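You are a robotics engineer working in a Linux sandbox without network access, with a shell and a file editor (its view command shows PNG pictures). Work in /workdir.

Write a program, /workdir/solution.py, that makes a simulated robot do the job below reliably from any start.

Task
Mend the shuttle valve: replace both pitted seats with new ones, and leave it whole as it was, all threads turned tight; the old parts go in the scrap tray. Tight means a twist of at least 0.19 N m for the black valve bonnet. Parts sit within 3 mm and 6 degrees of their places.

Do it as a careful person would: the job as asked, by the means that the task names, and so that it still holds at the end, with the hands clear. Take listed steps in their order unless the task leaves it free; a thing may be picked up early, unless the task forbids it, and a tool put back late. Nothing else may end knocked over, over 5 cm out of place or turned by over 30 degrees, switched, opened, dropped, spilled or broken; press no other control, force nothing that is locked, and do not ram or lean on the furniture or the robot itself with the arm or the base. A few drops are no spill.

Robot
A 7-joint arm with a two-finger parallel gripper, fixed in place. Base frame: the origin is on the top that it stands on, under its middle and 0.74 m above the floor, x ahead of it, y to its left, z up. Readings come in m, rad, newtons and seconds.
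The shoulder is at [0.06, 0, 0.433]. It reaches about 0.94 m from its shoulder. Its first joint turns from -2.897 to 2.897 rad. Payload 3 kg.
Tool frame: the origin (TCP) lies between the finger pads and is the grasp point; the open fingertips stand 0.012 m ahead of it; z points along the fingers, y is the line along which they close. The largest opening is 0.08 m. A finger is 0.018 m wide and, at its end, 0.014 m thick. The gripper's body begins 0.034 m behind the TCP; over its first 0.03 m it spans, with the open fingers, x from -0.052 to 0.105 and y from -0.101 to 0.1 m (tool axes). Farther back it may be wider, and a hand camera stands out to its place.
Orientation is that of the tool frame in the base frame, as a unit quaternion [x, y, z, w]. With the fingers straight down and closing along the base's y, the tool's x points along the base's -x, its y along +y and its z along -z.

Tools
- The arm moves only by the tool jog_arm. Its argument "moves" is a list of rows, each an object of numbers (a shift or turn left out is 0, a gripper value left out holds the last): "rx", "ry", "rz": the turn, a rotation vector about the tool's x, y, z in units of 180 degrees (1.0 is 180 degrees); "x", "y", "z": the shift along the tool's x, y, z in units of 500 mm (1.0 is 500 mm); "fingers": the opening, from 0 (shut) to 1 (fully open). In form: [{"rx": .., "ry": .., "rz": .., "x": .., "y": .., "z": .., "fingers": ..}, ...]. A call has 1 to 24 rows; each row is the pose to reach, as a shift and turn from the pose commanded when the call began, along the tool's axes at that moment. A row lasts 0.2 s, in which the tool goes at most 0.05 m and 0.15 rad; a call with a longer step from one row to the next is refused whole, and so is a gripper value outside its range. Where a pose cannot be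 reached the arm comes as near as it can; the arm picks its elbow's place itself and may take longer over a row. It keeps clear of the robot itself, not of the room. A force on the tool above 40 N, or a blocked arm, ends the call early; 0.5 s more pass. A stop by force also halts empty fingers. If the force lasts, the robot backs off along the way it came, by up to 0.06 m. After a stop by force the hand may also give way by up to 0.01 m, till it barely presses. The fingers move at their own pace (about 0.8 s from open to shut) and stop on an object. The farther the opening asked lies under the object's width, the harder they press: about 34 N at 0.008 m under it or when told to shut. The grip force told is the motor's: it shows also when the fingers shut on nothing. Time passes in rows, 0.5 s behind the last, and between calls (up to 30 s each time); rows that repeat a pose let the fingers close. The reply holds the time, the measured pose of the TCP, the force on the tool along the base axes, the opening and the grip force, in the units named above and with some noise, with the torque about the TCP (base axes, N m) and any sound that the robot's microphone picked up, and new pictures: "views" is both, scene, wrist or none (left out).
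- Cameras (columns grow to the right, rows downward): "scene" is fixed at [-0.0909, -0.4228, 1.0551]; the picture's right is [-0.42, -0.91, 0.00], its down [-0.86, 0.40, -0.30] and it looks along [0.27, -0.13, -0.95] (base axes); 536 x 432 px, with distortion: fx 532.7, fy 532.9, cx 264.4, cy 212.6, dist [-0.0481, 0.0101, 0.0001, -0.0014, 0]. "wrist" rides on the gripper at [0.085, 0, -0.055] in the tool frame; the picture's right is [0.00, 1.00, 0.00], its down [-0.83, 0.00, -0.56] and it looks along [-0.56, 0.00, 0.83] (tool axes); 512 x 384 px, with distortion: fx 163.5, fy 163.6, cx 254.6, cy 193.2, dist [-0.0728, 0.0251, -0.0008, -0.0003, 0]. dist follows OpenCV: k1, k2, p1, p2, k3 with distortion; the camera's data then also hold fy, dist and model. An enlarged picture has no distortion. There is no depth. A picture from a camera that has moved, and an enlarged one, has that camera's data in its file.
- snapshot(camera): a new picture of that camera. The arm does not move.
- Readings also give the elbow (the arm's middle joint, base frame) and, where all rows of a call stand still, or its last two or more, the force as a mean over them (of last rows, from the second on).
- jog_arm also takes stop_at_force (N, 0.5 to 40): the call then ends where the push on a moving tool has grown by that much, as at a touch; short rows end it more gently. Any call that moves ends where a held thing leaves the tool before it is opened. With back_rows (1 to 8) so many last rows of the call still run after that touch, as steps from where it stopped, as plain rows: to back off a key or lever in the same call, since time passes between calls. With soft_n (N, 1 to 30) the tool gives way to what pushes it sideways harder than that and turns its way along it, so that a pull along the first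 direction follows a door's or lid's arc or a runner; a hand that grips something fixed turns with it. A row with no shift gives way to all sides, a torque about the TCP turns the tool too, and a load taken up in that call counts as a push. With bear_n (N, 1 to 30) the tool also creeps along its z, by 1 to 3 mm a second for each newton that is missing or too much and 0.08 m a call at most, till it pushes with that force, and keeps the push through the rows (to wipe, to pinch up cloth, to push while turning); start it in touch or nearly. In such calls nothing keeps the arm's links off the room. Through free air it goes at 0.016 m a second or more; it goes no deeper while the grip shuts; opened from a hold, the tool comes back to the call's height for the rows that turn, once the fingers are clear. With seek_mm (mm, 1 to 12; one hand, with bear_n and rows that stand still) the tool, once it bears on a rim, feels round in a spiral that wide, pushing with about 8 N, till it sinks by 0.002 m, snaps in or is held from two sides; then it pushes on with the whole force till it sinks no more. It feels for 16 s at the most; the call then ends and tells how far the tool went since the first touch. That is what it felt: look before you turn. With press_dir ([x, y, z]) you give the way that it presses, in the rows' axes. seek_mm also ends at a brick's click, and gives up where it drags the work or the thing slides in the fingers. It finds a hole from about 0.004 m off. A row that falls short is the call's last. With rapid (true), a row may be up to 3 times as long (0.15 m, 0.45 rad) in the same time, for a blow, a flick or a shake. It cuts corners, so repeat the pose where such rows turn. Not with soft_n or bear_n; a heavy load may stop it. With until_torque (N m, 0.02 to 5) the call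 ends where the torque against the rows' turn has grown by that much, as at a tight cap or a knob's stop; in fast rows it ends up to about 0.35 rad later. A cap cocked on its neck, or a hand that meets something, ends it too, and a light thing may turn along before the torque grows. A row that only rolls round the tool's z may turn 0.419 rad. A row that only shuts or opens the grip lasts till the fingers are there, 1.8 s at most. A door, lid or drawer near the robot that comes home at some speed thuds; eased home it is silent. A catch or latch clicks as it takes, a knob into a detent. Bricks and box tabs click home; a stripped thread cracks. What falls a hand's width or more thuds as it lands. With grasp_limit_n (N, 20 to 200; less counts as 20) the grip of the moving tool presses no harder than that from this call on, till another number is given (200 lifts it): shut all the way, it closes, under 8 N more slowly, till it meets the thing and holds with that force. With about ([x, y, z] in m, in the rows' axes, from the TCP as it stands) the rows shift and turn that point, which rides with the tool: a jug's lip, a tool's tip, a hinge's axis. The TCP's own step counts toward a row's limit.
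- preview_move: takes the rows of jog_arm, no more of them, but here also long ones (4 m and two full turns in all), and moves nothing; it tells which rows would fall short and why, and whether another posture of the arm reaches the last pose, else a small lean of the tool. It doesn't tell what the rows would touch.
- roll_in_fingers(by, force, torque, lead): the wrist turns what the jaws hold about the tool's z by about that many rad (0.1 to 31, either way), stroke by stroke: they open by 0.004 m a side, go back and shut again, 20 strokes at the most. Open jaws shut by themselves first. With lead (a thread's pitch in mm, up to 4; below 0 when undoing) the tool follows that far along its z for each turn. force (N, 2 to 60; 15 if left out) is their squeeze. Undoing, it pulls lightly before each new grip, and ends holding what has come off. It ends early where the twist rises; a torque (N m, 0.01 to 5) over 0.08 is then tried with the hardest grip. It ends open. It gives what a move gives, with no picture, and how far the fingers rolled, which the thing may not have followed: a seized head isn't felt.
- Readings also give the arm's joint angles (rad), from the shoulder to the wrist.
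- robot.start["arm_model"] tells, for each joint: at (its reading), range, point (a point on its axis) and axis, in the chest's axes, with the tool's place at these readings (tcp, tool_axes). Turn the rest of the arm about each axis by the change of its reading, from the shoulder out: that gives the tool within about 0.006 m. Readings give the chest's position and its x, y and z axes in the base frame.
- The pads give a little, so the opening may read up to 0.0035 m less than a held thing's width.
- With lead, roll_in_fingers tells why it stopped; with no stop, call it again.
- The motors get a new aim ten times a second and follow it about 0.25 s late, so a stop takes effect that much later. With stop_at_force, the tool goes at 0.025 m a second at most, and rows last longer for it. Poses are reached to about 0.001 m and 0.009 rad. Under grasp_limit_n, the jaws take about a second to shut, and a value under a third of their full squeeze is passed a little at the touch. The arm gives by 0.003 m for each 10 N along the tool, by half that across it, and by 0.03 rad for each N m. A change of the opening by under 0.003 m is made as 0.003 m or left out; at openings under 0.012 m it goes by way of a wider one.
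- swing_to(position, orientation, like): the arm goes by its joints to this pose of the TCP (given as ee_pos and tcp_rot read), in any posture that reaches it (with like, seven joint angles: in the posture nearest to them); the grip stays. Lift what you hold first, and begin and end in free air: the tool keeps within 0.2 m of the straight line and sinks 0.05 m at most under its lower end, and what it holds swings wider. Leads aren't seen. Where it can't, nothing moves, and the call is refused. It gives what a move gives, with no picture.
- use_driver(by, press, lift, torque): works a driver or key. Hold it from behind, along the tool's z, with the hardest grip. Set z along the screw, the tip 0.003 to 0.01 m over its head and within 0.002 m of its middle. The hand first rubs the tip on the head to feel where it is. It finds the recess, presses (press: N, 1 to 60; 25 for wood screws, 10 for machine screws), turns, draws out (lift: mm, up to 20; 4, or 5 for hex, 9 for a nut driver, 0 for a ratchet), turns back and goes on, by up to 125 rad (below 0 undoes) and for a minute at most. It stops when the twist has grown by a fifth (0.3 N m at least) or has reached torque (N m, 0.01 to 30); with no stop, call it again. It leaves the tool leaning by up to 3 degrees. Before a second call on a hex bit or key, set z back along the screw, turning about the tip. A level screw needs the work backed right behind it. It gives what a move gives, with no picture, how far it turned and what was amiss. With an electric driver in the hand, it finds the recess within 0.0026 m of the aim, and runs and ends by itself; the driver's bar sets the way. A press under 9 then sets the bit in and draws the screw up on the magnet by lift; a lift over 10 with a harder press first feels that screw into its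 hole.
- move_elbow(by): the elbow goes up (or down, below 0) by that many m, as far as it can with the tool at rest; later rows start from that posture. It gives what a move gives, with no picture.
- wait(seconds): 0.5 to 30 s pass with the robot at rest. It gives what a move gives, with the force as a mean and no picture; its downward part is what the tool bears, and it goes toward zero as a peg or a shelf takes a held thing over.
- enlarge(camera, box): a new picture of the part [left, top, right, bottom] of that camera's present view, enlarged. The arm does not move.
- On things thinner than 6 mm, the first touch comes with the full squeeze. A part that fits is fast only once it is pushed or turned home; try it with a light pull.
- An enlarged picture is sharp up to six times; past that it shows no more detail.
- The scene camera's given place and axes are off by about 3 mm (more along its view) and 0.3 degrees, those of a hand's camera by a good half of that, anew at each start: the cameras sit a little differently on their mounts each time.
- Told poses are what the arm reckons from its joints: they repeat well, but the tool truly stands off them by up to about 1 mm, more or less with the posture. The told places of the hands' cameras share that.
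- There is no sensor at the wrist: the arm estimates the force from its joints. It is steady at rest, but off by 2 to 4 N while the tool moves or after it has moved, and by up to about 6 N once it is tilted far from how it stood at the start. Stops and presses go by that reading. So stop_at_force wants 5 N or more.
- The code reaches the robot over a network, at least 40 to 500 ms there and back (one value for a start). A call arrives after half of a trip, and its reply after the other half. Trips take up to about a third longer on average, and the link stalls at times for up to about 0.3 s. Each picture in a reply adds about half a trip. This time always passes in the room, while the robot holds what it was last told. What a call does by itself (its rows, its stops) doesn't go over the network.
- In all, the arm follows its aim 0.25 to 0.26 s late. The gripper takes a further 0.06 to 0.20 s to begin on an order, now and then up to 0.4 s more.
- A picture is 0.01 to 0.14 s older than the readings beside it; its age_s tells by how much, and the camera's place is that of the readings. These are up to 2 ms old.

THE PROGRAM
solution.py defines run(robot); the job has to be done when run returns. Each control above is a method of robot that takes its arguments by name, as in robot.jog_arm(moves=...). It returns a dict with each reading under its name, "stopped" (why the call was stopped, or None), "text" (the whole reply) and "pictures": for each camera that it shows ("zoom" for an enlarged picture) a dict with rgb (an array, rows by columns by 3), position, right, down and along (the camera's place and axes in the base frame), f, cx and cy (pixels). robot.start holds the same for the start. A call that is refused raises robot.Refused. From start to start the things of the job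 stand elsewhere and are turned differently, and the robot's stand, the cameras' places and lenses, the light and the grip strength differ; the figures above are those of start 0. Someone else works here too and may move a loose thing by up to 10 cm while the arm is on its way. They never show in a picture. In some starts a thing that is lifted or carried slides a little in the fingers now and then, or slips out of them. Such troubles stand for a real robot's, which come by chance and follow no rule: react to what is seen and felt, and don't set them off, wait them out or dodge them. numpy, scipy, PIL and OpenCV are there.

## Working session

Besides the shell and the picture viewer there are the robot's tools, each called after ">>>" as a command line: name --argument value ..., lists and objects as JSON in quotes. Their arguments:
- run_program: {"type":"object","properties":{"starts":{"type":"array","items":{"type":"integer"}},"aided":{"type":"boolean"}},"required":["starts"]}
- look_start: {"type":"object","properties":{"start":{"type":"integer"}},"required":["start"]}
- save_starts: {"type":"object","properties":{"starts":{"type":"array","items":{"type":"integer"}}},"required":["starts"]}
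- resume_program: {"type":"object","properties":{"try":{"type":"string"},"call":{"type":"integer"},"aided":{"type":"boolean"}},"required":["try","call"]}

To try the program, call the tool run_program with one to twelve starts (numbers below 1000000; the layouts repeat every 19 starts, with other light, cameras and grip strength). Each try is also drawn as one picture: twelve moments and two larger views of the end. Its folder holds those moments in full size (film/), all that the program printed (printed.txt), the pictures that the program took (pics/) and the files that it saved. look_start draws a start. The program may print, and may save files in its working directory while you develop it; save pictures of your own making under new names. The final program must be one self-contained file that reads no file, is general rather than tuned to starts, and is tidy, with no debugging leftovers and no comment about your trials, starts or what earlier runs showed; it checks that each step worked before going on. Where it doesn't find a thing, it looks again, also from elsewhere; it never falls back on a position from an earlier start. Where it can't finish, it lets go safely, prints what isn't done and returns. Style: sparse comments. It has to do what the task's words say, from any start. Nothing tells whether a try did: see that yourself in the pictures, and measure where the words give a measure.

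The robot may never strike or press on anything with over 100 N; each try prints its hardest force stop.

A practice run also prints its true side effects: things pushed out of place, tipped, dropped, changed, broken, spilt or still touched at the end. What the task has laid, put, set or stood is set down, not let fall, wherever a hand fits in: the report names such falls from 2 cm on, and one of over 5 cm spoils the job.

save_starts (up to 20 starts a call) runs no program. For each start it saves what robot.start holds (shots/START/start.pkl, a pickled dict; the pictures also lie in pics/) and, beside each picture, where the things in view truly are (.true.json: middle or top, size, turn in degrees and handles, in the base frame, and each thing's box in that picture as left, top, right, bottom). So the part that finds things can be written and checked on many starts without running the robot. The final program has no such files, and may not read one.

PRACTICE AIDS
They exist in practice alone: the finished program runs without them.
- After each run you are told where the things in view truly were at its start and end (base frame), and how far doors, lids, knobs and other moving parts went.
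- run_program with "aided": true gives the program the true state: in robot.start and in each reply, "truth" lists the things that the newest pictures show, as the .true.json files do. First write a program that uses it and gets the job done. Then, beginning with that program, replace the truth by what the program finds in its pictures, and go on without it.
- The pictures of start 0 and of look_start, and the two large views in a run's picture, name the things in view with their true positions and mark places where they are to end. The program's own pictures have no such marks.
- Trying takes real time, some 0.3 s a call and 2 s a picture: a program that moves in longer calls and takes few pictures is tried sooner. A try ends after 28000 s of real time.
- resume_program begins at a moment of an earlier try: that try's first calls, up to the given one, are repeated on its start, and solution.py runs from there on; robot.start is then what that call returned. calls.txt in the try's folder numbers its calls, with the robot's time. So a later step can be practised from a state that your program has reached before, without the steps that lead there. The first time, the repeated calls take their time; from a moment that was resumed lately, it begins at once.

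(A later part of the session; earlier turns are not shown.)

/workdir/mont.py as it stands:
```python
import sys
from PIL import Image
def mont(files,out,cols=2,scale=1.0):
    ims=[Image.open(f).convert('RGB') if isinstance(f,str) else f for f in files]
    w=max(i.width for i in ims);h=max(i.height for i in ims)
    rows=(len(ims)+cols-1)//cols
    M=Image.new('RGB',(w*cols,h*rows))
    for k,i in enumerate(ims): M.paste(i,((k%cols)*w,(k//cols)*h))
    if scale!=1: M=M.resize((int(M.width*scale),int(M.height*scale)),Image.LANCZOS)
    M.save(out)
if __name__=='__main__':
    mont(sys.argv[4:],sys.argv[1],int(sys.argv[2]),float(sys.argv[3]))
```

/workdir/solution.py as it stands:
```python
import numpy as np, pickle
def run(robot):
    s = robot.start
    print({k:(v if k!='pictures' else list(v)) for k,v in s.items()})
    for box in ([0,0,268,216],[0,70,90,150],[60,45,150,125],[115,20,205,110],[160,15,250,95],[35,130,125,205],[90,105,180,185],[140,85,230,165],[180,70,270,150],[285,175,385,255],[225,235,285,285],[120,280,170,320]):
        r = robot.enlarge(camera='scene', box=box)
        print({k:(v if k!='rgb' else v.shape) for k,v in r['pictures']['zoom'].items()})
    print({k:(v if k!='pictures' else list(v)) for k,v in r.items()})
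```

View /workdir/v/a.png

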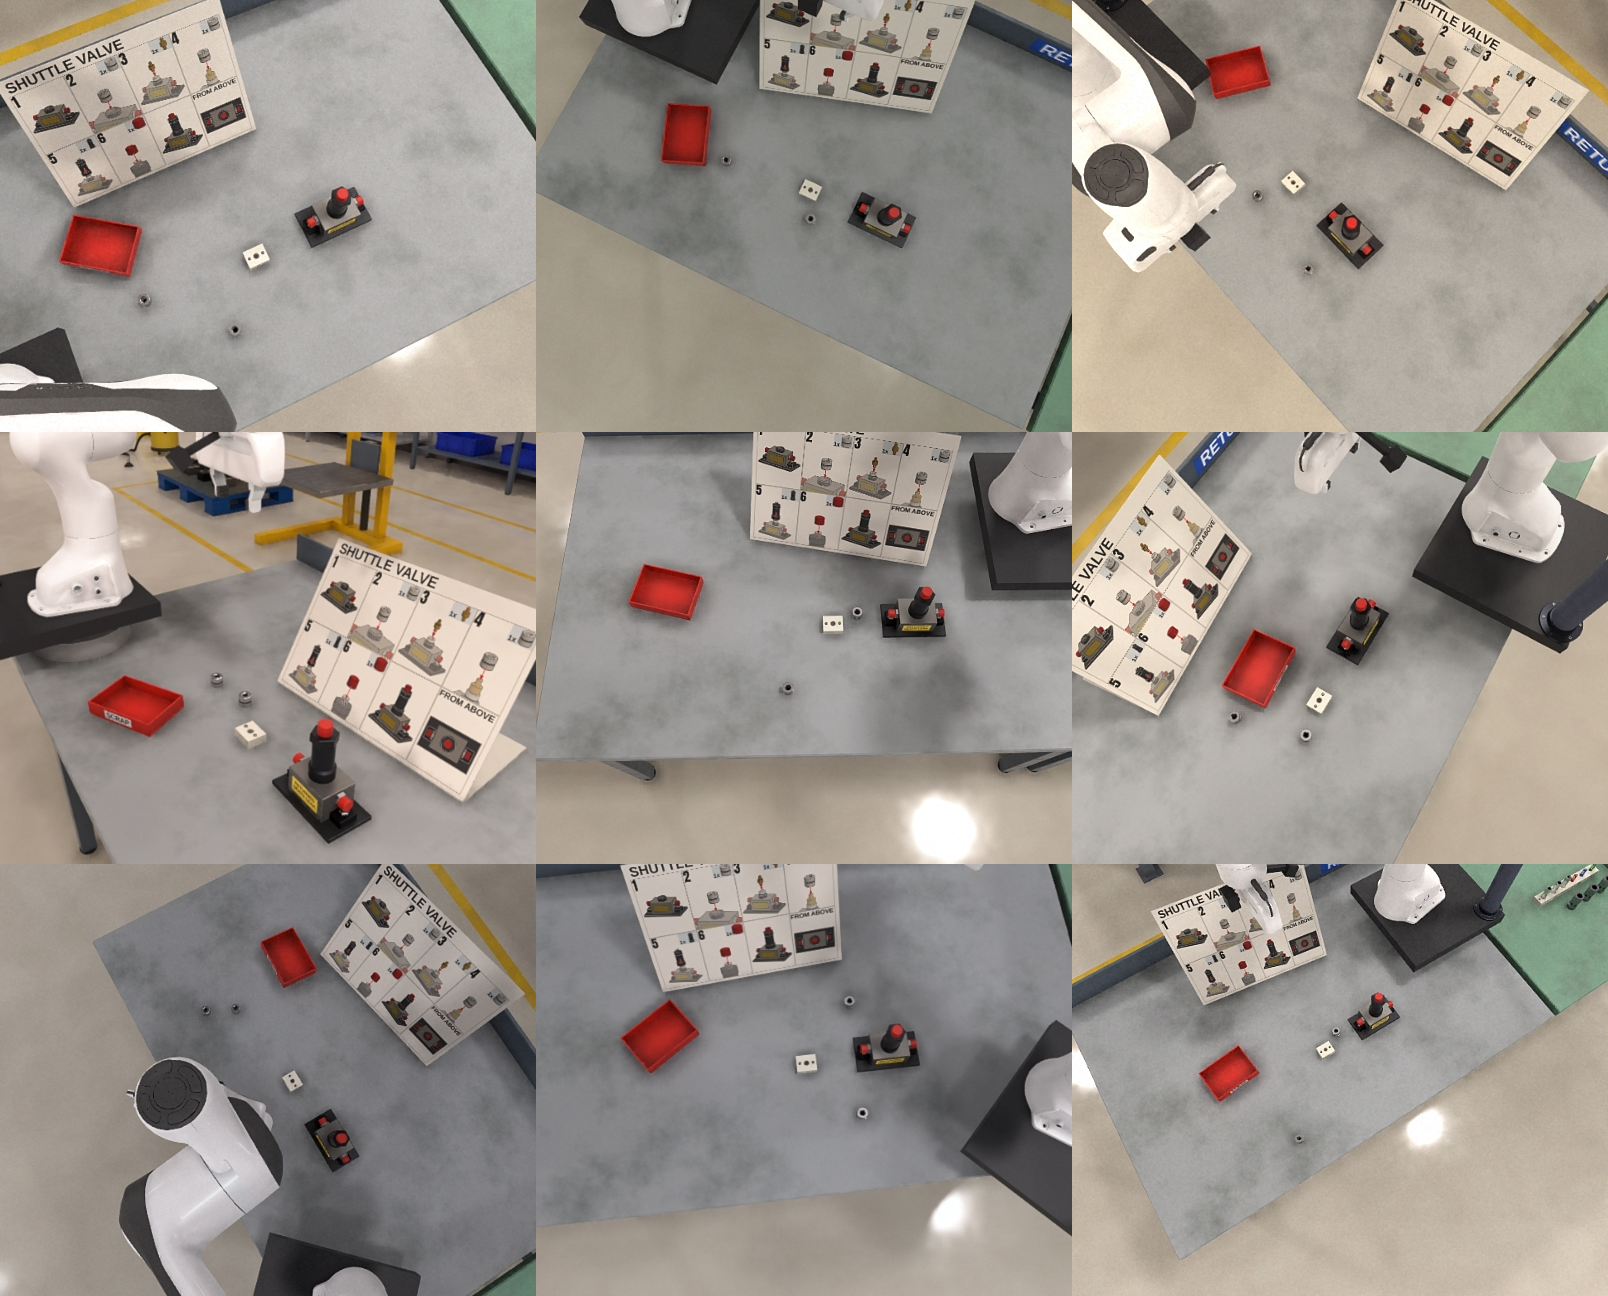

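View /workdir/v/b.png

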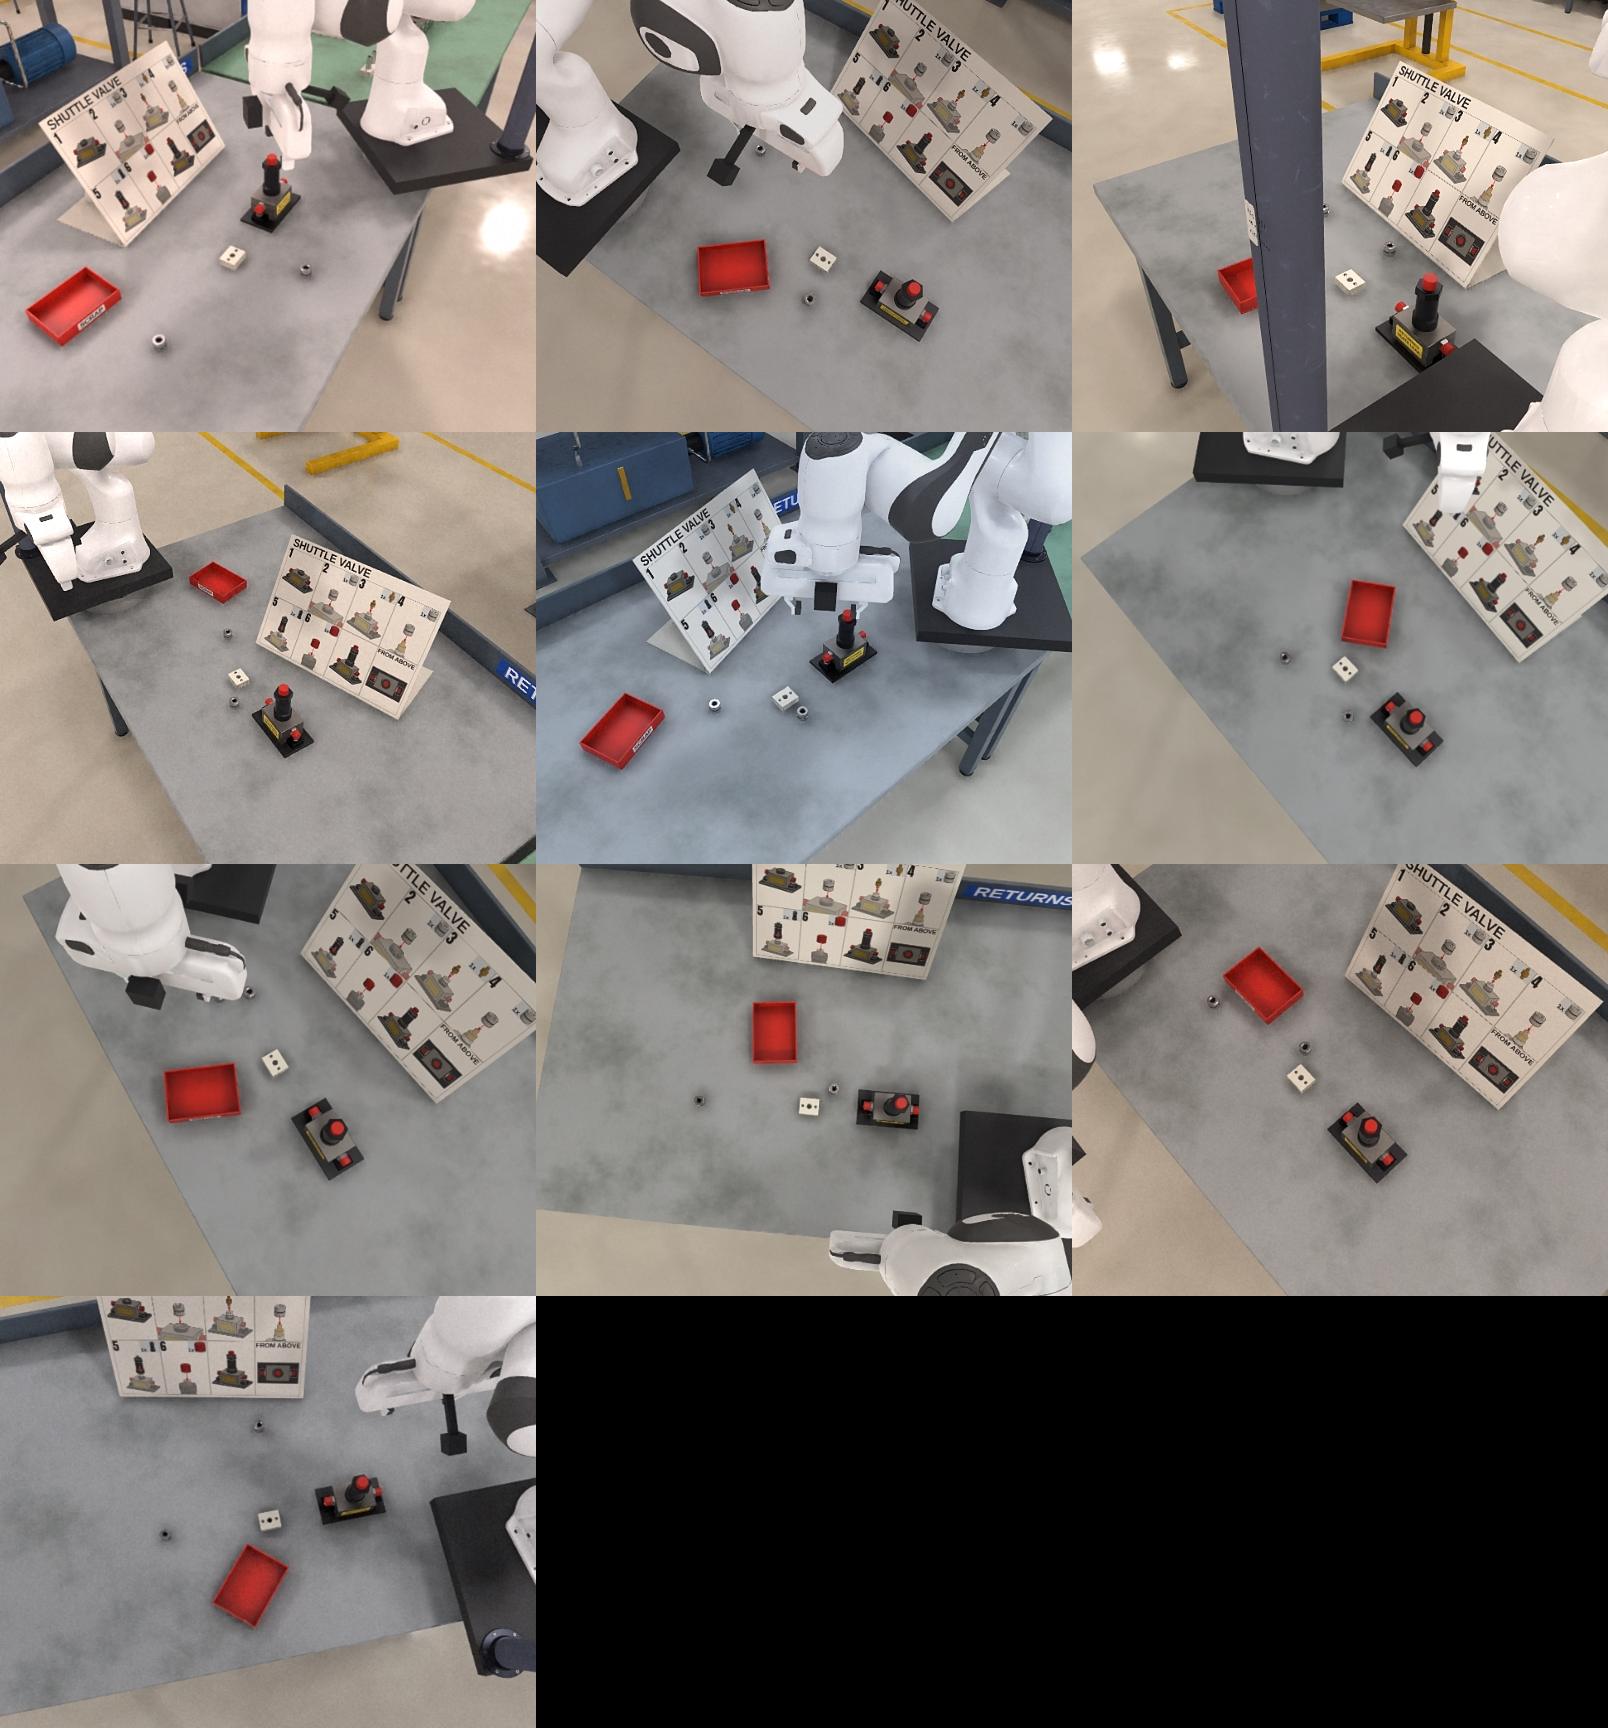

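```bash
cd /workdir && cat > xlib.py <<'EOF'
import numpy as np, pickle, math
from scipy.spatial.transform import Rotation as Rot
def down(psi):
    c,s=math.cos(psi),math.sin(psi)
    return np.array([[c,s,0],[s,-c,0],[0,0,-1.]])
def wrap(a): return (a+math.pi)%(2*math.pi)-math.pi
class Arm:
    def __init__(s,robot):
        s.robot=robot; s.r=robot.start; s.n=0; s.log=[]
    @property
    def p(s): return np.array(s.r['ee_pos'],float)
    @property
    def R(s): return Rot.from_quat(s.r['tcp_rot']).as_matrix()
    @property
    def psi(s): return math.atan2(s.R[1,0],s.R[0,0])
    def call(s,name,show=True,**kw):
        r=getattr(s.robot,name)(**kw)
        if 'ee_pos' in r: s.r=r
        if show:
            extra=[l for l in r['text'].split('\n') if not l.startswith(('time_s','ee_pos','tcp_rot','force:','moment:','finger_gap','grasp_force','joint angles','elbow','chest'))]
            print(name,'t',r.get('time_s'),'p',r.get('ee_pos'),'psi %.1f tilt'%math.degrees(s.psi),np.round(s.R[:2,2],4),'F',r.get('force'),'M',r.get('moment'),'gap',r.get('finger_gap'),r.get('grasp_force'),'q7',r.get('joint angles',[0]*7)[6],'stop',r['stopped'],extra)
        return r
    def rows(s,p,R=None,step=0.045,rstep=0.14,fingers=None,hold=0):
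        R=s.R if R is None else R
        d=s.R.T@(np.array(p)-s.p); rv=Rot.from_matrix(s.R.T@R).as_rotvec()
        n=max(1,math.ceil(np.linalg.norm(d)/step),math.ceil(np.linalg.norm(rv)/rstep))
        rows=[]
        for i in list(range(1,n+1))+[n]*hold:
            a=d*i/n/0.5; b=rv*i/n/math.pi
            row=dict(x=a[0],y=a[1],z=a[2],rx=b[0],ry=b[1],rz=b[2])
            row={k:float(v) for k,v in row.items()}
            if fingers is not None: row['fingers']=fingers/0.08
            rows.append(row)
        return rows
    def go(s,p,R=None,step=0.045,fingers=None,hold=0,**kw):
        R=s.R if R is None else R
        while True:
            rows=s.rows(p,R,step,fingers=fingers,hold=hold)
            r=s.call('jog_arm',moves=rows[:24],**kw)
            if len(rows)<=24 or r['stopped']: return r
    def rel(s,x=0,y=0,z=0,rz=0,n=1,hold=0,fingers=None,**kw):
        rows=[]
        for i in list(range(1,n+1))+[n]*hold:
            row=dict(x=x*i/n/.5,y=y*i/n/.5,z=z*i/n/.5,rz=rz*i/n/math.pi)
            if fingers is not None: row['fingers']=fingers/0.08
            rows.append(row)
        return s.call('jog_arm',moves=rows,**kw)
    def grip(s,w,**kw): return s.call('jog_arm',moves=[dict(fingers=w/0.08)],**kw)
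    def zoom(s,P,half,cam='wrist',tag=''):
        w=s.robot.start['pictures'].get(cam) if 'pictures' in s.robot.start else None
        if cam=='wrist':
            c=s.p+s.R@[0.085,0,-0.055]; rt=s.R@[0,1,0]; dn=s.R@[-0.8267,0,-0.5627]; al=s.R@[-0.5627,0,0.8267]; f,cx,cy=163.5,254.6,193.2
        else:
            c,rt,dn,al,f,cx,cy=[w[k] for k in('position','right','down','along','f','cx','cy')]
        d=np.array(P)-c; z=d@al; x,y=d@rt/z,d@dn/z
        k=1-0.0728*(x*x+y*y)+0.0251*(x*x+y*y)**2 if cam=='wrist' else 1
        u,v=cx+f*x*k,cy+f*y*k; h=f*half/z
        r=s.robot.enlarge(camera=cam,box=[int(u-h*4/3),int(v-h),int(u+h*4/3),int(v+h)])
        s.log.append(dict(tag=tag,pic=r['pictures']['zoom'],p=s.p,R=s.R,truth=r.get('truth')))
        print('zoom',tag,r['text'],r.get('truth'))
        return r
    def save(s,name='log.pkl'): pickle.dump(s.log,open(name,'wb'))
EOF
cat > x1.py <<'EOF'
def run(robot):
    a=Arm(robot)
    V=np.array([0.64,0.195,0])
    a.go(V+[0,0,0.30],down(math.pi))
    a.go(V+[0,0,0.18],down(math.pi),views='both')
    for psi in (180,90,0):
        R=down(math.radians(psi))
        a.go(V+[0,0,0.18],R)
        a.go(V+[0,0,0.18],R)
        a.zoom(V+[0,0,0.13],0.035,tag='cap%d'%psi)
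    a.go(V+[0,0,0.18],down(math.radians(90)))
    R=down(math.pi)
    a.go(V+[-0.12,0,0.18],R)
    R2=R@Rot.from_rotvec([0,-0.5,0]).as_matrix()
    a.go(V+[-0.12,0,0.12],R2,views='wrist')
    a.zoom(V+[0,0,0.10],0.06,tag='side')
    a.zoom(V+[0,0,0.03],0.07,tag='side2')
    a.go(V+[-0.12,0,0.18],R)
    H=V+[-0.16,0,0]
    a.go(H+[0,0,0.06],R,views='wrist')
    a.zoom(H+[0,0,0.01],0.035,tag='holder')
    a.go(H+[0,0,0.2],R)
    a.go(V+[0,0,0.2],R)
    a.save()
EOF
cat xlib.py x1.py > solution.py
```

```text
(no output)
```

>>> run_program --starts '[2]' --aided true

```text
start 2: the program ran to its end; ended at 33 s after 21 calls; force stops 0; side effects: none; picture: runs/003_start2/film.png
truly, at the start (base frame, m): new seat middle [0.631, 0.073, 0.011], turned 37.0 degrees; new seat middle [0.427, 0.103, 0.011], turned 108.0 degrees; black valve bonnet middle [0.64, 0.195, 0.099], turned 0.0 degrees; red bonnet cap middle [0.64, 0.195, 0.139], turned 0.0 degrees; scrap tray top [0.156, 0.278, 0.004], turned -118.0 degrees
truly, at the end (base frame, m): new seat middle [0.631, 0.073, 0.011], turned 37.0 degrees; new seat middle [0.427, 0.103, 0.011], turned 108.0 degrees; black valve bonnet middle [0.64, 0.195, 0.099], turned 0.0 degrees; red bonnet cap middle [0.64, 0.195, 0.139], turned 0.0 degrees; scrap tray top [0.156, 0.278, 0.004], turned -118.0 degrees; shuttle valve leaflet middle [0.591, 0.585, 0.133], turned 12.0 degrees
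an f, cx and cy of its own [{'name': 'new seat', 'centre': [0.631, 0.073, 0.011], 'size': [0.024, 0.024, 0.022], 'yaw': 37.0, 'tilt': 0, 'foot_top_z': [0.0, 0.022]}, {'name': 'new seat', 'centre': [0.427, 0.103, 0.011], 'size': [0.024, 0.024, 0.022], 'yaw': 108.0, 'tilt': 0, 'foot_top_z': [0.0, 0.022]}, {'name': 'black valve bonnet', 'centre': [0.64, 0.195, 0.099], 'size': [0.042, 0.04, 0.089], 'yaw': 0.0, 'tilt': 0, 'foot_top_z': [0.054, 0.143]}, {'name': 'red bonnet cap', 'centre': [0.64, 0.195, 0.139], 'size': [0.021, 0.021, 0.016], 'yaw': 0.0, 'tilt': 0, 'foot_top_z': [0.131, 0.147]}, {'name': 'shuttle valve leaflet', 'centre': [0.591, 0.585, 0.133], 'size': [0.42, 0.193, 0.265], 'yaw': 12.0, 'tilt': 0, 'foot_top_z': [0.0, 0.265]}, {'name': 'scrap tray', 'centre': [0.156, 0.278, 0.014], 'size': [0.14, 0.1, 0.028], 'yaw': -118.0, 'tilt': 0, 'foot_top_z': [0.0, 0.028]}]
jog_arm t 27.5 p [0.5197, 0.1942, 0.1805] psi 179.9 tilt [ 0.004 -0.004] F [-1.4, 1.3, -0.7] M [-0.2, -0.21, -0.04] gap 0.08 0.0 q7 -0.445 stop None ["joints allow a turn about the tool's z of: [2.443, -3.142]"]
jog_arm t 29.0 p [0.4797, 0.1959, 0.0598] psi 179.9 tilt [0.    0.008] F [-0.3, 1.7, -0.1] M [-0.16, -0.09, 0.01] gap 0.08 0.1 q7 -0.506 stop None ["joints allow a turn about the tool's z of: [2.443, -3.142]"]
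zoom holder 4.45 times; it has an f, cx and cy of its own [{'name': 'new seat', 'centre': [0.631, 0.073, 0.011], 'size': [0.024, 0.024, 0.022], 'yaw': 37.0, 'tilt': 0, 'foot_top_z': [0.0, 0.022]}, {'name': 'new seat', 'centre': [0.427, 0.103, 0.011], 'size': [0.024, 0.024, 0.022], 'yaw': 108.0, 'tilt': 0, 'foot_top_z': [0.0, 0.022]}, {'name': 'black valve bonnet', 'centre': [0.64, 0.195, 0.099], 'size': [0.042, 0.04, 0.089], 'yaw': 0.0, 'tilt': 0, 'foot_top_z': [0.054, 0.143]}, {'name': 'scrap tray', 'centre': [0.156, 0.278, 0.014], 'size': [0.14, 0.1, 0.028], 'yaw': -118.0, 'tilt': 0, 'foot_top_z': [0.0, 0.028]}, {'name': 'shuttle valve leaflet', 'centre': [0.591, 0.585, 0.133], 'size': [0.42, 0.193, 0.265], 'yaw': 12.0, 'tilt': 0, 'foot_top_z': [0.0, 0.265]}]
jog_arm t 31.4 p [0.4795, 0.1958, 0.2] psi 179.9 tilt [-0.002  0.   ] F [-0.1, 0.3, -0.2] M [-0.02, 0.04, -0.02] gap 0.08 0.1 q7 -0.429 stop None ["joints allow a turn about the tool's z of: [2.443, -3.84]"]
jog_arm t 33.0 p [0.6402, 0.1951, 0.1996] psi -179.5 tilt [-0.006 -0.002] F [-2.1, 2.0, 0.6] M [-0.34, -0.08, -0.04] gap 0.08 0.1 q7 -0.394 stop None ["joints allow a turn about the tool's z of: [2.443, -3.316]"]
```

```bash
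cd /workdir && sed -i "s/print('zoom',tag,r\['text'\],r.get('truth'))/print('zoom',tag,r['text'][:12])/; s/'elbow','chest'/'elbow','chest','joints allow'/" xlib.py; grep jog_arm runs/003_start2/printed.txt | cut -c1-170; ls runs/003_start2/pics; P=runs/003_start2/pics;  python3 mont.py v/a.png 3 1 $P/00[1-9]*.png
```

```text
jog_arm t 2.1 p [0.6397, 0.1963, 0.2995] psi 179.9 tilt [-0.004 -0.002] F [-0.3, 1.3, -0.7] M [-0.12, -0.09, 0.04] gap 0.08 0.0 q7 0.354 stop None ["joints allow a turn a
jog_arm t 3.6 p [0.6409, 0.1951, 0.1809] psi 180.0 tilt [0. 0.] F [0.5, 2.6, 1.3] M [-0.29, 0.09, 0.0] gap 0.08 0.1 q7 0.365 stop None ["joints allow a turn about the too
jog_arm t 5.0 p [0.6402, 0.1941, 0.1799] psi 179.9 tilt [0. 0.] F [-0.5, 2.0, 0.7] M [-0.19, -0.04, 0.04] gap 0.08 0.0 q7 0.365 stop None ["joints allow a turn about the 
jog_arm t 6.1 p [0.6396, 0.1954, 0.1797] psi -179.7 tilt [0.006 0.006] F [1.0, 2.1, 0.4] M [-0.23, 0.02, -0.11] gap 0.08 0.3 q7 0.358 stop None ["joints allow a turn abou
jog_arm t 10.0 p [0.6406, 0.1949, 0.1797] psi 89.7 tilt [-0.0028 -0.0056] F [-0.1, 2.8, -0.9] M [-0.38, 0.01, 0.02] gap 0.08 0.1 q7 1.758 stop None ["joints allow a turn 
jog_arm t 11.1 p [0.6392, 0.1946, 0.1801] psi 90.5 tilt [0.0042 0.0014] F [0.7, 2.7, -1.3] M [-0.21, 0.03, 0.02] gap 0.08 0.1 q7 1.74 stop None ["joints allow a turn abou
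jog_arm t 14.9 p [0.6402, 0.1943, 0.1799] psi 38.0 tilt [-0.0025  0.0012] F [-0.8, 3.2, 0.6] M [-0.44, -0.03, -0.03] gap 0.08 0.0 q7 2.072 stop None ['out of reach, appro
jog_arm t 16.8 p [0.6393, 0.195, 0.1798] psi 38.0 tilt [-0.0019 -0.0007] F [-1.2, 1.8, -0.3] M [-0.24, -0.11, 0.05] gap 0.08 0.1 q7 2.073 stop None ['out of reach, approa
jog_arm t 19.6 p [0.6406, 0.1954, 0.1803] psi 90.2 tilt [-0.0014  0.0014] F [-1.2, 0.6, -0.3] M [-0.08, -0.19, 0.04] gap 0.08 0.1 q7 1.164 stop None ["joints allow a turn
jog_arm t 22.9 p [0.5203, 0.1951, 0.1801] psi -179.8 tilt [0.006 0.   ] F [0.8, 2.3, 0.9] M [-0.13, 0.09, -0.07] gap 0.08 0.0 q7 -0.457 stop None ["joints allow a turn ab
jog_arm t 24.5 p [0.5198, 0.1953, 0.1199] psi 179.8 tilt [ 0.4731 -0.0029] F [-1.8, 2.0, 1.3] M [-0.24, -0.18, -0.07] gap 0.08 0.1 q7 -0.609 stop None ["joints allow a tu
jog_arm t 27.5 p [0.5197, 0.1942, 0.1805] psi 179.9 tilt [ 0.004 -0.004] F [-1.4, 1.3, -0.7] M [-0.2, -0.21, -0.04] gap 0.08 0.0 q7 -0.445 stop None ["joints allow a turn
jog_arm t 29.0 p [0.4797, 0.1959, 0.0598] psi 179.9 tilt [0.    0.008] F [-0.3, 1.7, -0.1] M [-0.16, -0.09, 0.01] gap 0.08 0.1 q7 -0.506 stop None ["joints allow a turn a
jog_arm t 31.4 p [0.4795, 0.1958, 0.2] psi 179.9 tilt [-0.002  0.   ] F [-0.1, 0.3, -0.2] M [-0.02, 0.04, -0.02] gap 0.08 0.1 q7 -0.429 stop None ["joints allow a turn ab
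jog_arm t 33.0 p [0.6402, 0.1951, 0.1996] psi -179.5 tilt [-0.006 -0.002] F [-2.1, 2.0, 0.6] M [-0.34, -0.08, -0.04] gap 0.08 0.1 q7 -0.394 stop None ["joints allow a tur
000_scene.json
000_scene.png
000_wrist.json
000_wrist.png
002_scene.json
002_scene.png
002_wrist.json
002_wrist.png
005_zoom.json
005_zoom.png
009_zoom.json
009_zoom.png
013_zoom.json
013_zoom.png
017_wrist.json
017_wrist.png
018_zoom.json
018_zoom.png
019_zoom.json
019_zoom.png
021_wrist.json
021_wrist.png
023_zoom.json
023_zoom.png
```

View /workdir/v/a.png

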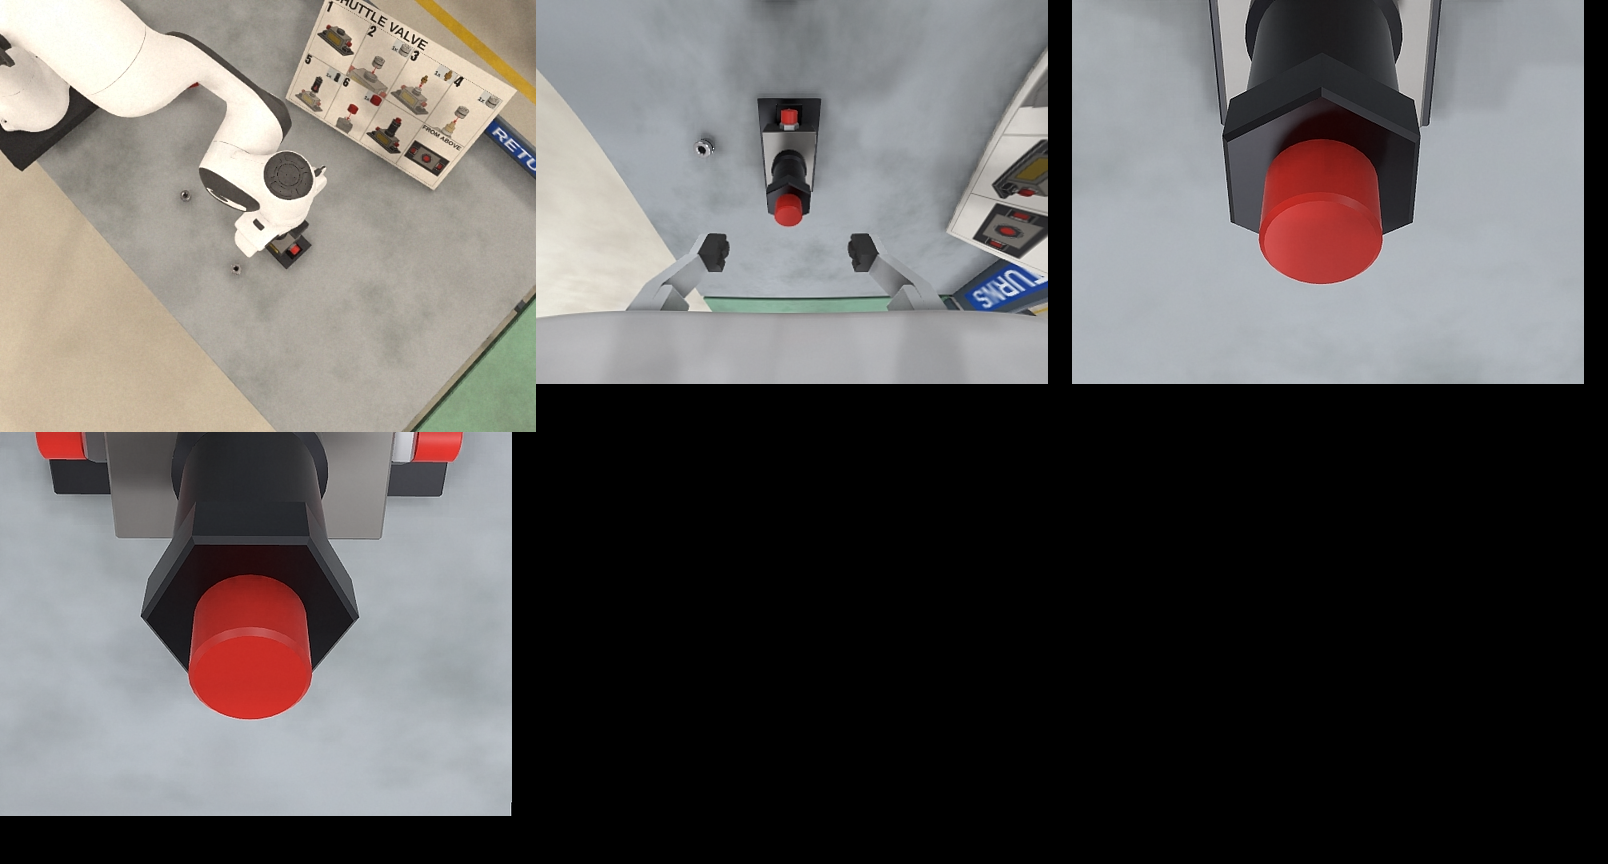

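```bash
cd /workdir && P=runs/003_start2/pics;  python3 mont.py v/a.png 2 1 $P/01[89]_zoom.png $P/021_wrist.png $P/023_zoom.png; cat $P/005_zoom.json $P/002_wrist.json
```

```text
{"position": [0.5539, 0.194, 0.2338], "right": [-0.0052, 1.0, 0.004], "down": [0.8244, 0.002, 0.566], "along": [0.566, 0.0062, -0.8244], "f": 722.0, "cx": 263.0, "cy": 131.7, "age_s": 0.095}{"position": [0.5552, 0.1942, 0.2355], "right": [0.0003, 1.0, -0.0005], "down": [0.8273, 0.0001, 0.5619], "along": [0.5619, -0.0006, -0.8273], "f": 163.5, "cx": 254.6, "cy": 193.2, "fy": 163.6, "dist": [-0.0728, 0.0251, -0.0008, -0.0003, 0], "model": "radial", "age_s": 0.08}
```

View /workdir/v/a.png

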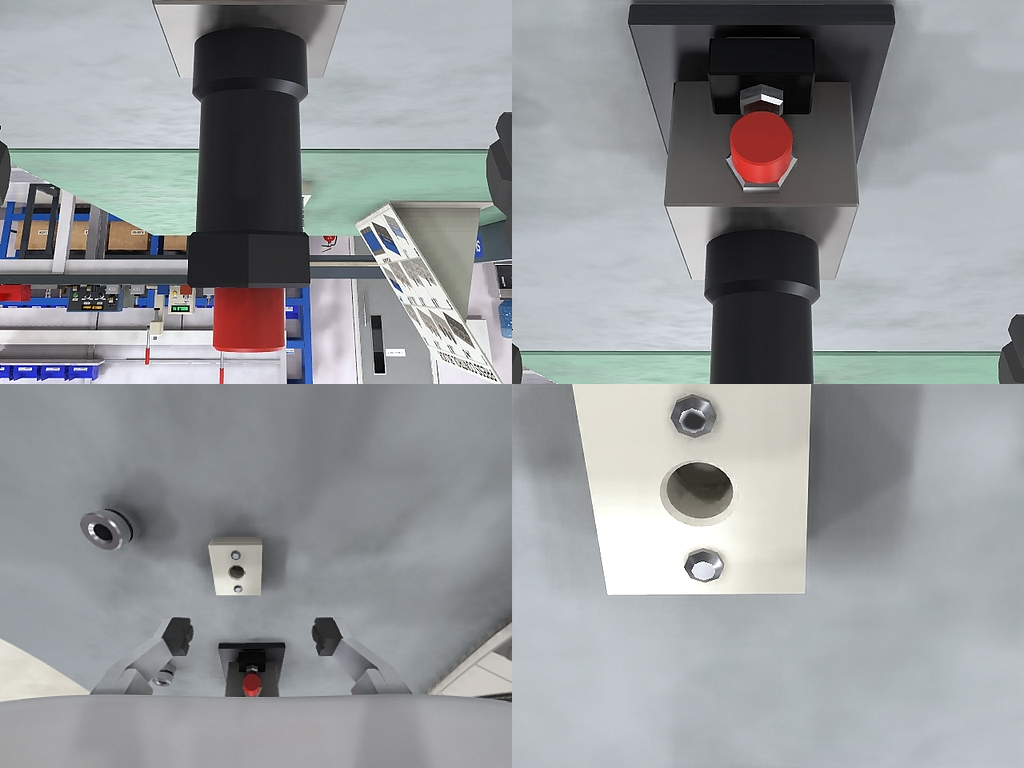

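```bash
cd /workdir && cat > x1.py <<'EOF'
def run(robot):
    a=Arm(robot)
    V=np.array([0.64,0.195,0])
    R=down(math.pi)
    a.go(V+[0,0,0.18],R)
    for i in range(3): a.rel(hold=1)
    a.call('wait',seconds=1)
    a.call('wait',seconds=1)
    for i in range(3): a.rel(x=0.0003)
    for i in range(3): a.rel(x=-0.0003,hold=3)
    for i in range(4): a.go(V+[0,0,0.18],R,hold=2)
    a.go(V+[0,0,0.122],R,fingers=0.06,hold=1)
    a.grip(0.0,views='wrist')
    a.call('wait',seconds=1)
    a.rel(rz=-0.4,n=8,hold=2,until_torque=1.0)
    a.call('roll_in_fingers',by=-6.28,force=30,lead=-1.5)
    a.zoom(V+[0,0,0.09],0.06,tag='side')
    a.call('roll_in_fingers',by=-25,force=30,lead=-1.5)
    a.zoom(V+[0,0,0.09],0.06,tag='side')
    a.save()
EOF
cat xlib.py x1.py > solution.py
```

```text
(no output)
```

>>> run_program --starts '[2]' --aided true

```text
start 2: the program ran to its end; ended at 123 s after 24 calls; force stops 0; side effects: none; picture: runs/004_start2/film.png
truly, at the start (base frame, m): new seat middle [0.631, 0.073, 0.011], turned 37.0 degrees; new seat middle [0.427, 0.103, 0.011], turned 108.0 degrees; black valve bonnet middle [0.64, 0.195, 0.099], turned 0.0 degrees; red bonnet cap middle [0.64, 0.195, 0.139], turned 0.0 degrees; scrap tray top [0.156, 0.278, 0.004], turned -118.0 degrees
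truly, at the end (base frame, m): new seat middle [0.631, 0.073, 0.011], turned 37.0 degrees; new seat middle [0.427, 0.103, 0.011], turned 108.0 degrees; black valve bonnet middle [0.64, 0.195, 0.103], turned 63.0 degrees; red bonnet cap middle [0.64, 0.195, 0.144], turned 63.0 degrees; scrap tray top [0.156, 0.278, 0.004], turned -118.0 degrees; shuttle valve leaflet middle [0.591, 0.585, 0.133], turned 12.0 degrees
2] gap 0.08 0.1 q7 0.354 stop None []
jog_arm t 16.2 p [0.6395, 0.1958, 0.1798] psi 179.9 tilt [0. 0.] F [-0.4, 0.1, -1.2] M [-0.06, -0.02, 0.13] gap 0.08 0.1 q7 0.354 stop None ['mean force: [-0.49, 0.11, -1.24]']
jog_arm t 17.9 p [0.6395, 0.1958, 0.1798] psi 179.9 tilt [0. 0.] F [-0.6, 0.3, -1.3] M [-0.07, -0.04, 0.13] gap 0.08 0.1 q7 0.354 stop None ['mean force: [-0.53, 0.1, -1.19]']
jog_arm t 19.6 p [0.6395, 0.1958, 0.1798] psi 179.9 tilt [0. 0.] F [-0.4, 0.0, -1.1] M [-0.04, -0.02, 0.12] gap 0.08 0.0 q7 0.354 stop None ['mean force: [-0.57, 0.11, -1.21]']
jog_arm t 21.0 p [0.6403, 0.1949, 0.1798] psi 179.9 tilt [0. 0.] F [-1.1, 0.1, -0.3] M [-0.03, -0.15, 0.08] gap 0.08 0.0 q7 0.353 stop None ['mean force: [-1.06, 0.01, -0.1]']
jog_arm t 22.5 p [0.6403, 0.1951, 0.1806] psi -179.5 tilt [0. 0.] F [-0.5, 1.2, -1.1] M [-0.23, -0.15, -0.04] gap 0.08 0.0 q7 0.346 stop None ['mean force: [-0.56, 1.05, -0.88]']
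jog_arm t 23.9 p [0.6402, 0.1952, 0.1798] psi 179.9 tilt [0. 0.] F [0.4, 0.5, -0.5] M [-0.1, -0.03, -0.01] gap 0.08 0.0 q7 0.353 stop None ['mean force: [0.32, 0.53, -0.6]']
jog_arm t 25.4 p [0.6396, 0.1941, 0.1799] psi 179.9 tilt [0. 0.] F [1.0, 1.5, -1.5] M [-0.19, 0.07, -0.07] gap 0.08 0.0 q7 0.353 stop None ['mean force: [1.02, 1.44, -1.48]']
jog_arm t 26.9 p [0.6398, 0.1956, 0.1228] psi 179.9 tilt [-0.002  0.   ] F [0.2, 2.8, -0.4] M [-0.32, 0.04, -0.02] gap 0.06 0.0 q7 0.358 stop None []
jog_arm t 28.4 p [0.6401, 0.1945, 0.1224] psi 179.9 tilt [-0.002 -0.002] F [-0.3, 0.7, -0.4] M [-0.33, 0.13, -0.06] gap 0.0358 34.0 q7 0.36 stop None ['mean force: [-0.16, 1.66, -0.36]']
wait t 30.4 p [0.6401, 0.1945, 0.1224] psi 179.9 tilt [-0.002 -0.002] F [-0.5, 0.6, -0.5] M [-0.33, 0.11, -0.06] gap 0.0358 34.0 q7 0.36 stop None ['mean force: [-0.31, 0.57, -0.39]']
jog_arm t 33.2 p [0.6401, 0.1945, 0.1225] psi -157.3 tilt [-0.0016 -0.0024] F [-0.5, 0.3, 1.5] M [-0.32, -0.01, -0.13] gap 0.0358 34.2 q7 0.026 stop None ['mean force: [-0.33, 0.24, 1.51]']
roll_in_fingers t 58.3 p [0.6399, 0.1945, 0.1236] psi 22.8 tilt [-0.0028  0.0035] F [0.6, 1.3, -0.6] M [-0.14, 0.11, -0.09] gap 0.0548 0.1 q7 -2.716 stop None ['mean force: [0.68, 1.22, -0.52]', 'fingers rolled: -6.283', 'strokes: 3']
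zoom side 2.26 times; 
roll_in_fingers t 122.1 p [0.6401, 0.1947, 0.1275] psi 63.0 tilt [ 0.0004 -0.0045] F [0.7, 1.1, -0.6] M [-0.13, 0.05, -0.07] gap 0.0548 0.0 q7 -3.367 stop None ['mean force: [0.78, 1.0, -0.74]', 'fingers rolled: -13.265', 'strokes: 5']
zoom side 2.31 times;
```

```bash
cd /workdir && head -14 runs/004_start2/printed.txt | cut -c1-150; cat runs/004_start2/calls.txt | tail -8; P=runs/004_start2/pics; ls $P;  python3 mont.py v/a.png 3 1 $P/*[1-9]_wrist.png $P/*zoom.png
```

```text
jog_arm t 2.9 p [0.6404, 0.1951, 0.1801] psi 179.9 tilt [0. 0.] F [-0.6, 1.6, -0.4] M [-0.17, -0.05, 0.06] gap 0.08 0.0 q7 0.353 stop None []
jog_arm t 4.9 p [0.6394, 0.1959, 0.1797] psi 179.9 tilt [0. 0.] F [-0.4, 0.1, -1.3] M [-0.05, -0.01, 0.12] gap 0.08 0.0 q7 0.354 stop None ['mean forc
jog_arm t 6.2 p [0.6395, 0.1958, 0.1798] psi 179.9 tilt [0. 0.] F [-0.5, 0.0, -1.3] M [-0.04, -0.02, 0.12] gap 0.08 0.0 q7 0.354 stop None ['mean forc
jog_arm t 7.5 p [0.6395, 0.1959, 0.1798] psi 179.9 tilt [0. 0.] F [-0.4, 0.1, -1.4] M [-0.05, -0.01, 0.12] gap 0.08 0.1 q7 0.354 stop None ['mean forc
wait t 9.3 p [0.6395, 0.1958, 0.1798] psi 179.9 tilt [0. 0.] F [-0.5, 0.0, -1.2] M [-0.05, -0.02, 0.13] gap 0.08 0.1 q7 0.354 stop None ['mean force: 
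wait t 11.2 p [0.6395, 0.1958, 0.1798] psi 179.9 tilt [0. 0.] F [-0.3, 0.1, -1.3] M [-0.05, 0.0, 0.12] gap 0.08 0.1 q7 0.354 stop None ['mean force: [
jog_arm t 12.2 p [0.6395, 0.1958, 0.1798] psi 179.9 tilt [0. 0.] F [-0.5, 0.1, -1.1] M [-0.06, -0.02, 0.11] gap 0.08 0.0 q7 0.354 stop None []
jog_arm t 13.3 p [0.6395, 0.1958, 0.1798] psi 179.9 tilt [0. 0.] F [-0.5, 0.0, -1.1] M [-0.05, -0.03, 0.12] gap 0.08 0.1 q7 0.354 stop None []
jog_arm t 14.5 p [0.6395, 0.1959, 0.1798] psi 179.9 tilt [0. 0.] F [-0.5, 0.3, -1.3] M [-0.06, -0.02, 0.12] gap 0.08 0.1 q7 0.354 stop None []
jog_arm t 16.2 p [0.6395, 0.1958, 0.1798] psi 179.9 tilt [0. 0.] F [-0.4, 0.1, -1.2] M [-0.06, -0.02, 0.13] gap 0.08 0.1 q7 0.354 stop None ['mean for
jog_arm t 17.9 p [0.6395, 0.1958, 0.1798] psi 179.9 tilt [0. 0.] F [-0.6, 0.3, -1.3] M [-0.07, -0.04, 0.13] gap 0.08 0.1 q7 0.354 stop None ['mean for
jog_arm t 19.6 p [0.6395, 0.1958, 0.1798] psi 179.9 tilt [0. 0.] F [-0.4, 0.0, -1.1] M [-0.04, -0.02, 0.12] gap 0.08 0.0 q7 0.354 stop None ['mean for
jog_arm t 21.0 p [0.6403, 0.1949, 0.1798] psi 179.9 tilt [0. 0.] F [-1.1, 0.1, -0.3] M [-0.03, -0.15, 0.08] gap 0.08 0.0 q7 0.353 stop None ['mean for
jog_arm t 22.5 p [0.6403, 0.1951, 0.1806] psi -179.5 tilt [0. 0.] F [-0.5, 1.2, -1.1] M [-0.23, -0.15, -0.04] gap 0.08 0.0 q7 0.346 stop None ['mean f
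17 26.9 s jog_arm
18 28.4 s jog_arm
19 30.4 s wait
20 33.2 s jog_arm
21 58.3 s roll_in_fingers
22 58.6 s enlarge
23 122.1 s roll_in_fingers
24 122.4 s enlarge
000_scene.json
000_scene.png
000_wrist.json
000_wrist.png
022_wrist.json
022_wrist.png
028_zoom.json
028_zoom.png
031_zoom.json
031_zoom.png
```

View /workdir/v/a.png

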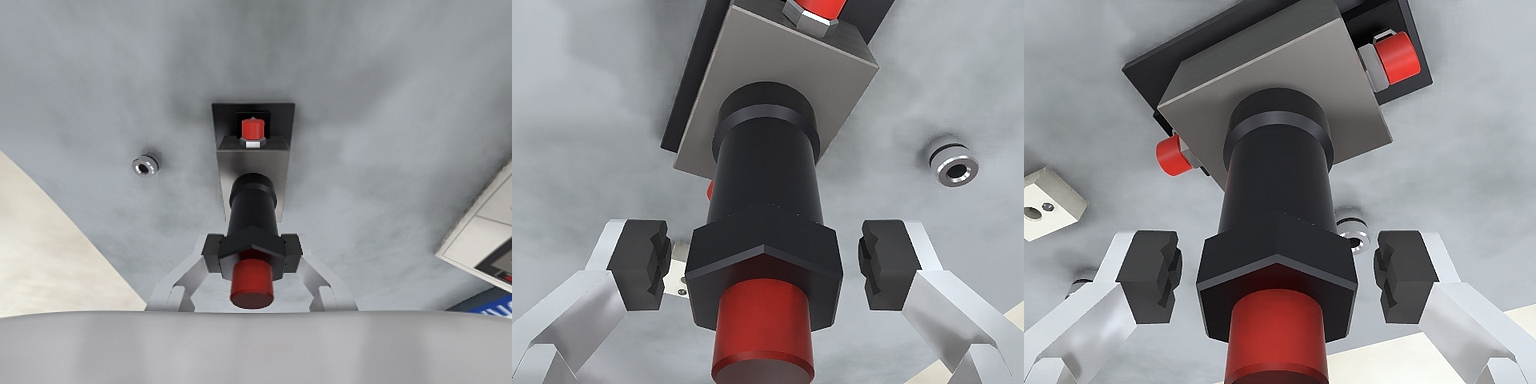

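```bash
cd /workdir && cat > x1.py <<'EOF'
def run(robot):
    a=Arm(robot)
    V=np.array([0.64,0.195,0])
    for i in range(3):
        r=a.call('roll_in_fingers',by=-25,force=30,lead=-1.5)
        if r['finger_gap']<0.045: break
    a.zoom(V+[0,0,0.09],0.06,tag='side')
    a.go(a.p+[0,0,0.07],step=0.005)
    a.zoom(V+[0,0,0.10],0.06,tag='side')
    a.save()
EOF
cat xlib.py x1.py > solution.py
```

```text
(no output)
```

>>> resume_program --try "004_start2" --call 23 --aided true

```text
start 2: the program ran to its end; ended at 320 s after 6 calls; force stops 0; side effects: none; picture: runs/005_start2/film.png
truly, at the start (base frame, m): new seat middle [0.631, 0.073, 0.011], turned 37.0 degrees; new seat middle [0.427, 0.103, 0.011], turned 108.0 degrees; black valve bonnet middle [0.64, 0.195, 0.099], turned 0.0 degrees; red bonnet cap middle [0.64, 0.195, 0.139], turned 0.0 degrees; scrap tray top [0.156, 0.278, 0.004], turned -118.0 degrees
truly, at the end (base frame, m): new seat middle [0.631, 0.073, 0.011], turned 37.0 degrees; new seat middle [0.427, 0.103, 0.011], turned 108.0 degrees; black valve bonnet middle [0.64, 0.195, 0.105], turned 64.0 degrees; red bonnet cap middle [0.64, 0.195, 0.145], turned 64.0 degrees; scrap tray top [0.156, 0.278, 0.004], turned -118.0 degrees; shuttle valve leaflet middle [0.591, 0.585, 0.133], turned 12.0 degrees
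roll_in_fingers t 185.5 p [0.6394, 0.1946, 0.1299] psi 62.9 tilt [0.0041 0.0048] F [-0.3, 1.9, 1.3] M [-0.22, -0.01, -0.08] gap 0.0548 0.1 q7 -3.368 stop None ['mean force: [-0.24, 1.87, 1.29]', 'fingers rolled: -12.566', 'strokes: 5']
roll_in_fingers t 250.1 p [0.6393, 0.1952, 0.1323] psi 63.3 tilt [ 0.0038 -0.0024] F [0.1, 1.6, -0.9] M [-0.16, -0.07, -0.13] gap 0.0548 0.0 q7 -3.372 stop None ['mean force: [0.18, 1.67, -0.98]', 'fingers rolled: -12.566', 'strokes: 5']
roll_in_fingers t 314.7 p [0.639, 0.1944, 0.1354] psi 63.5 tilt [ 0.0038 -0.0023] F [-1.1, -0.8, 0.0] M [-0.1, -0.16, -0.13] gap 0.0548 0.1 q7 -3.381 stop None ['mean force: [-0.99, -0.58, 0.0]', 'fingers rolled: -12.566', 'strokes: 5']
zoom side 2.44 times; 
jog_arm t 319.1 p [0.6387, 0.1939, 0.2056] psi 63.5 tilt [ 0.0038 -0.0023] F [-1.3, 2.0, -0.3] M [-0.27, -0.1, -0.03] gap 0.0548 0.1 q7 -3.438 stop None []
zoom side 3.42 times;
```

```bash
cd /workdir && cat > x1.py <<'EOF'
def run(robot):
    a=Arm(robot)
    V=np.array([0.64,0.195,0])
    a.go(V+[0,0,0.128],down(a.psi))
    a.grip(0)
    a.call('wait',seconds=0.5)
    for i in range(6):
        a.rel(z=-0.002,hold=2)
    for i in range(8):
        a.rel(z=-0.006,n=2,hold=2)
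    a.zoom(V+[0,0,0.09],0.06,tag='side')
    a.go(V+[0,0,0.22],step=0.01)
    a.zoom(V+[0,0,0.10],0.06,tag='side')
    a.save()
EOF
cat xlib.py x1.py > solution.py; cat runs/005_start2/calls.txt | tail -8
```

```text
22 58.6 s enlarge
23 122.1 s roll_in_fingers
24 185.5 s roll_in_fingers
25 250.1 s roll_in_fingers
26 314.7 s roll_in_fingers
27 315.1 s enlarge
28 319.1 s jog_arm
29 319.5 s enlarge
```

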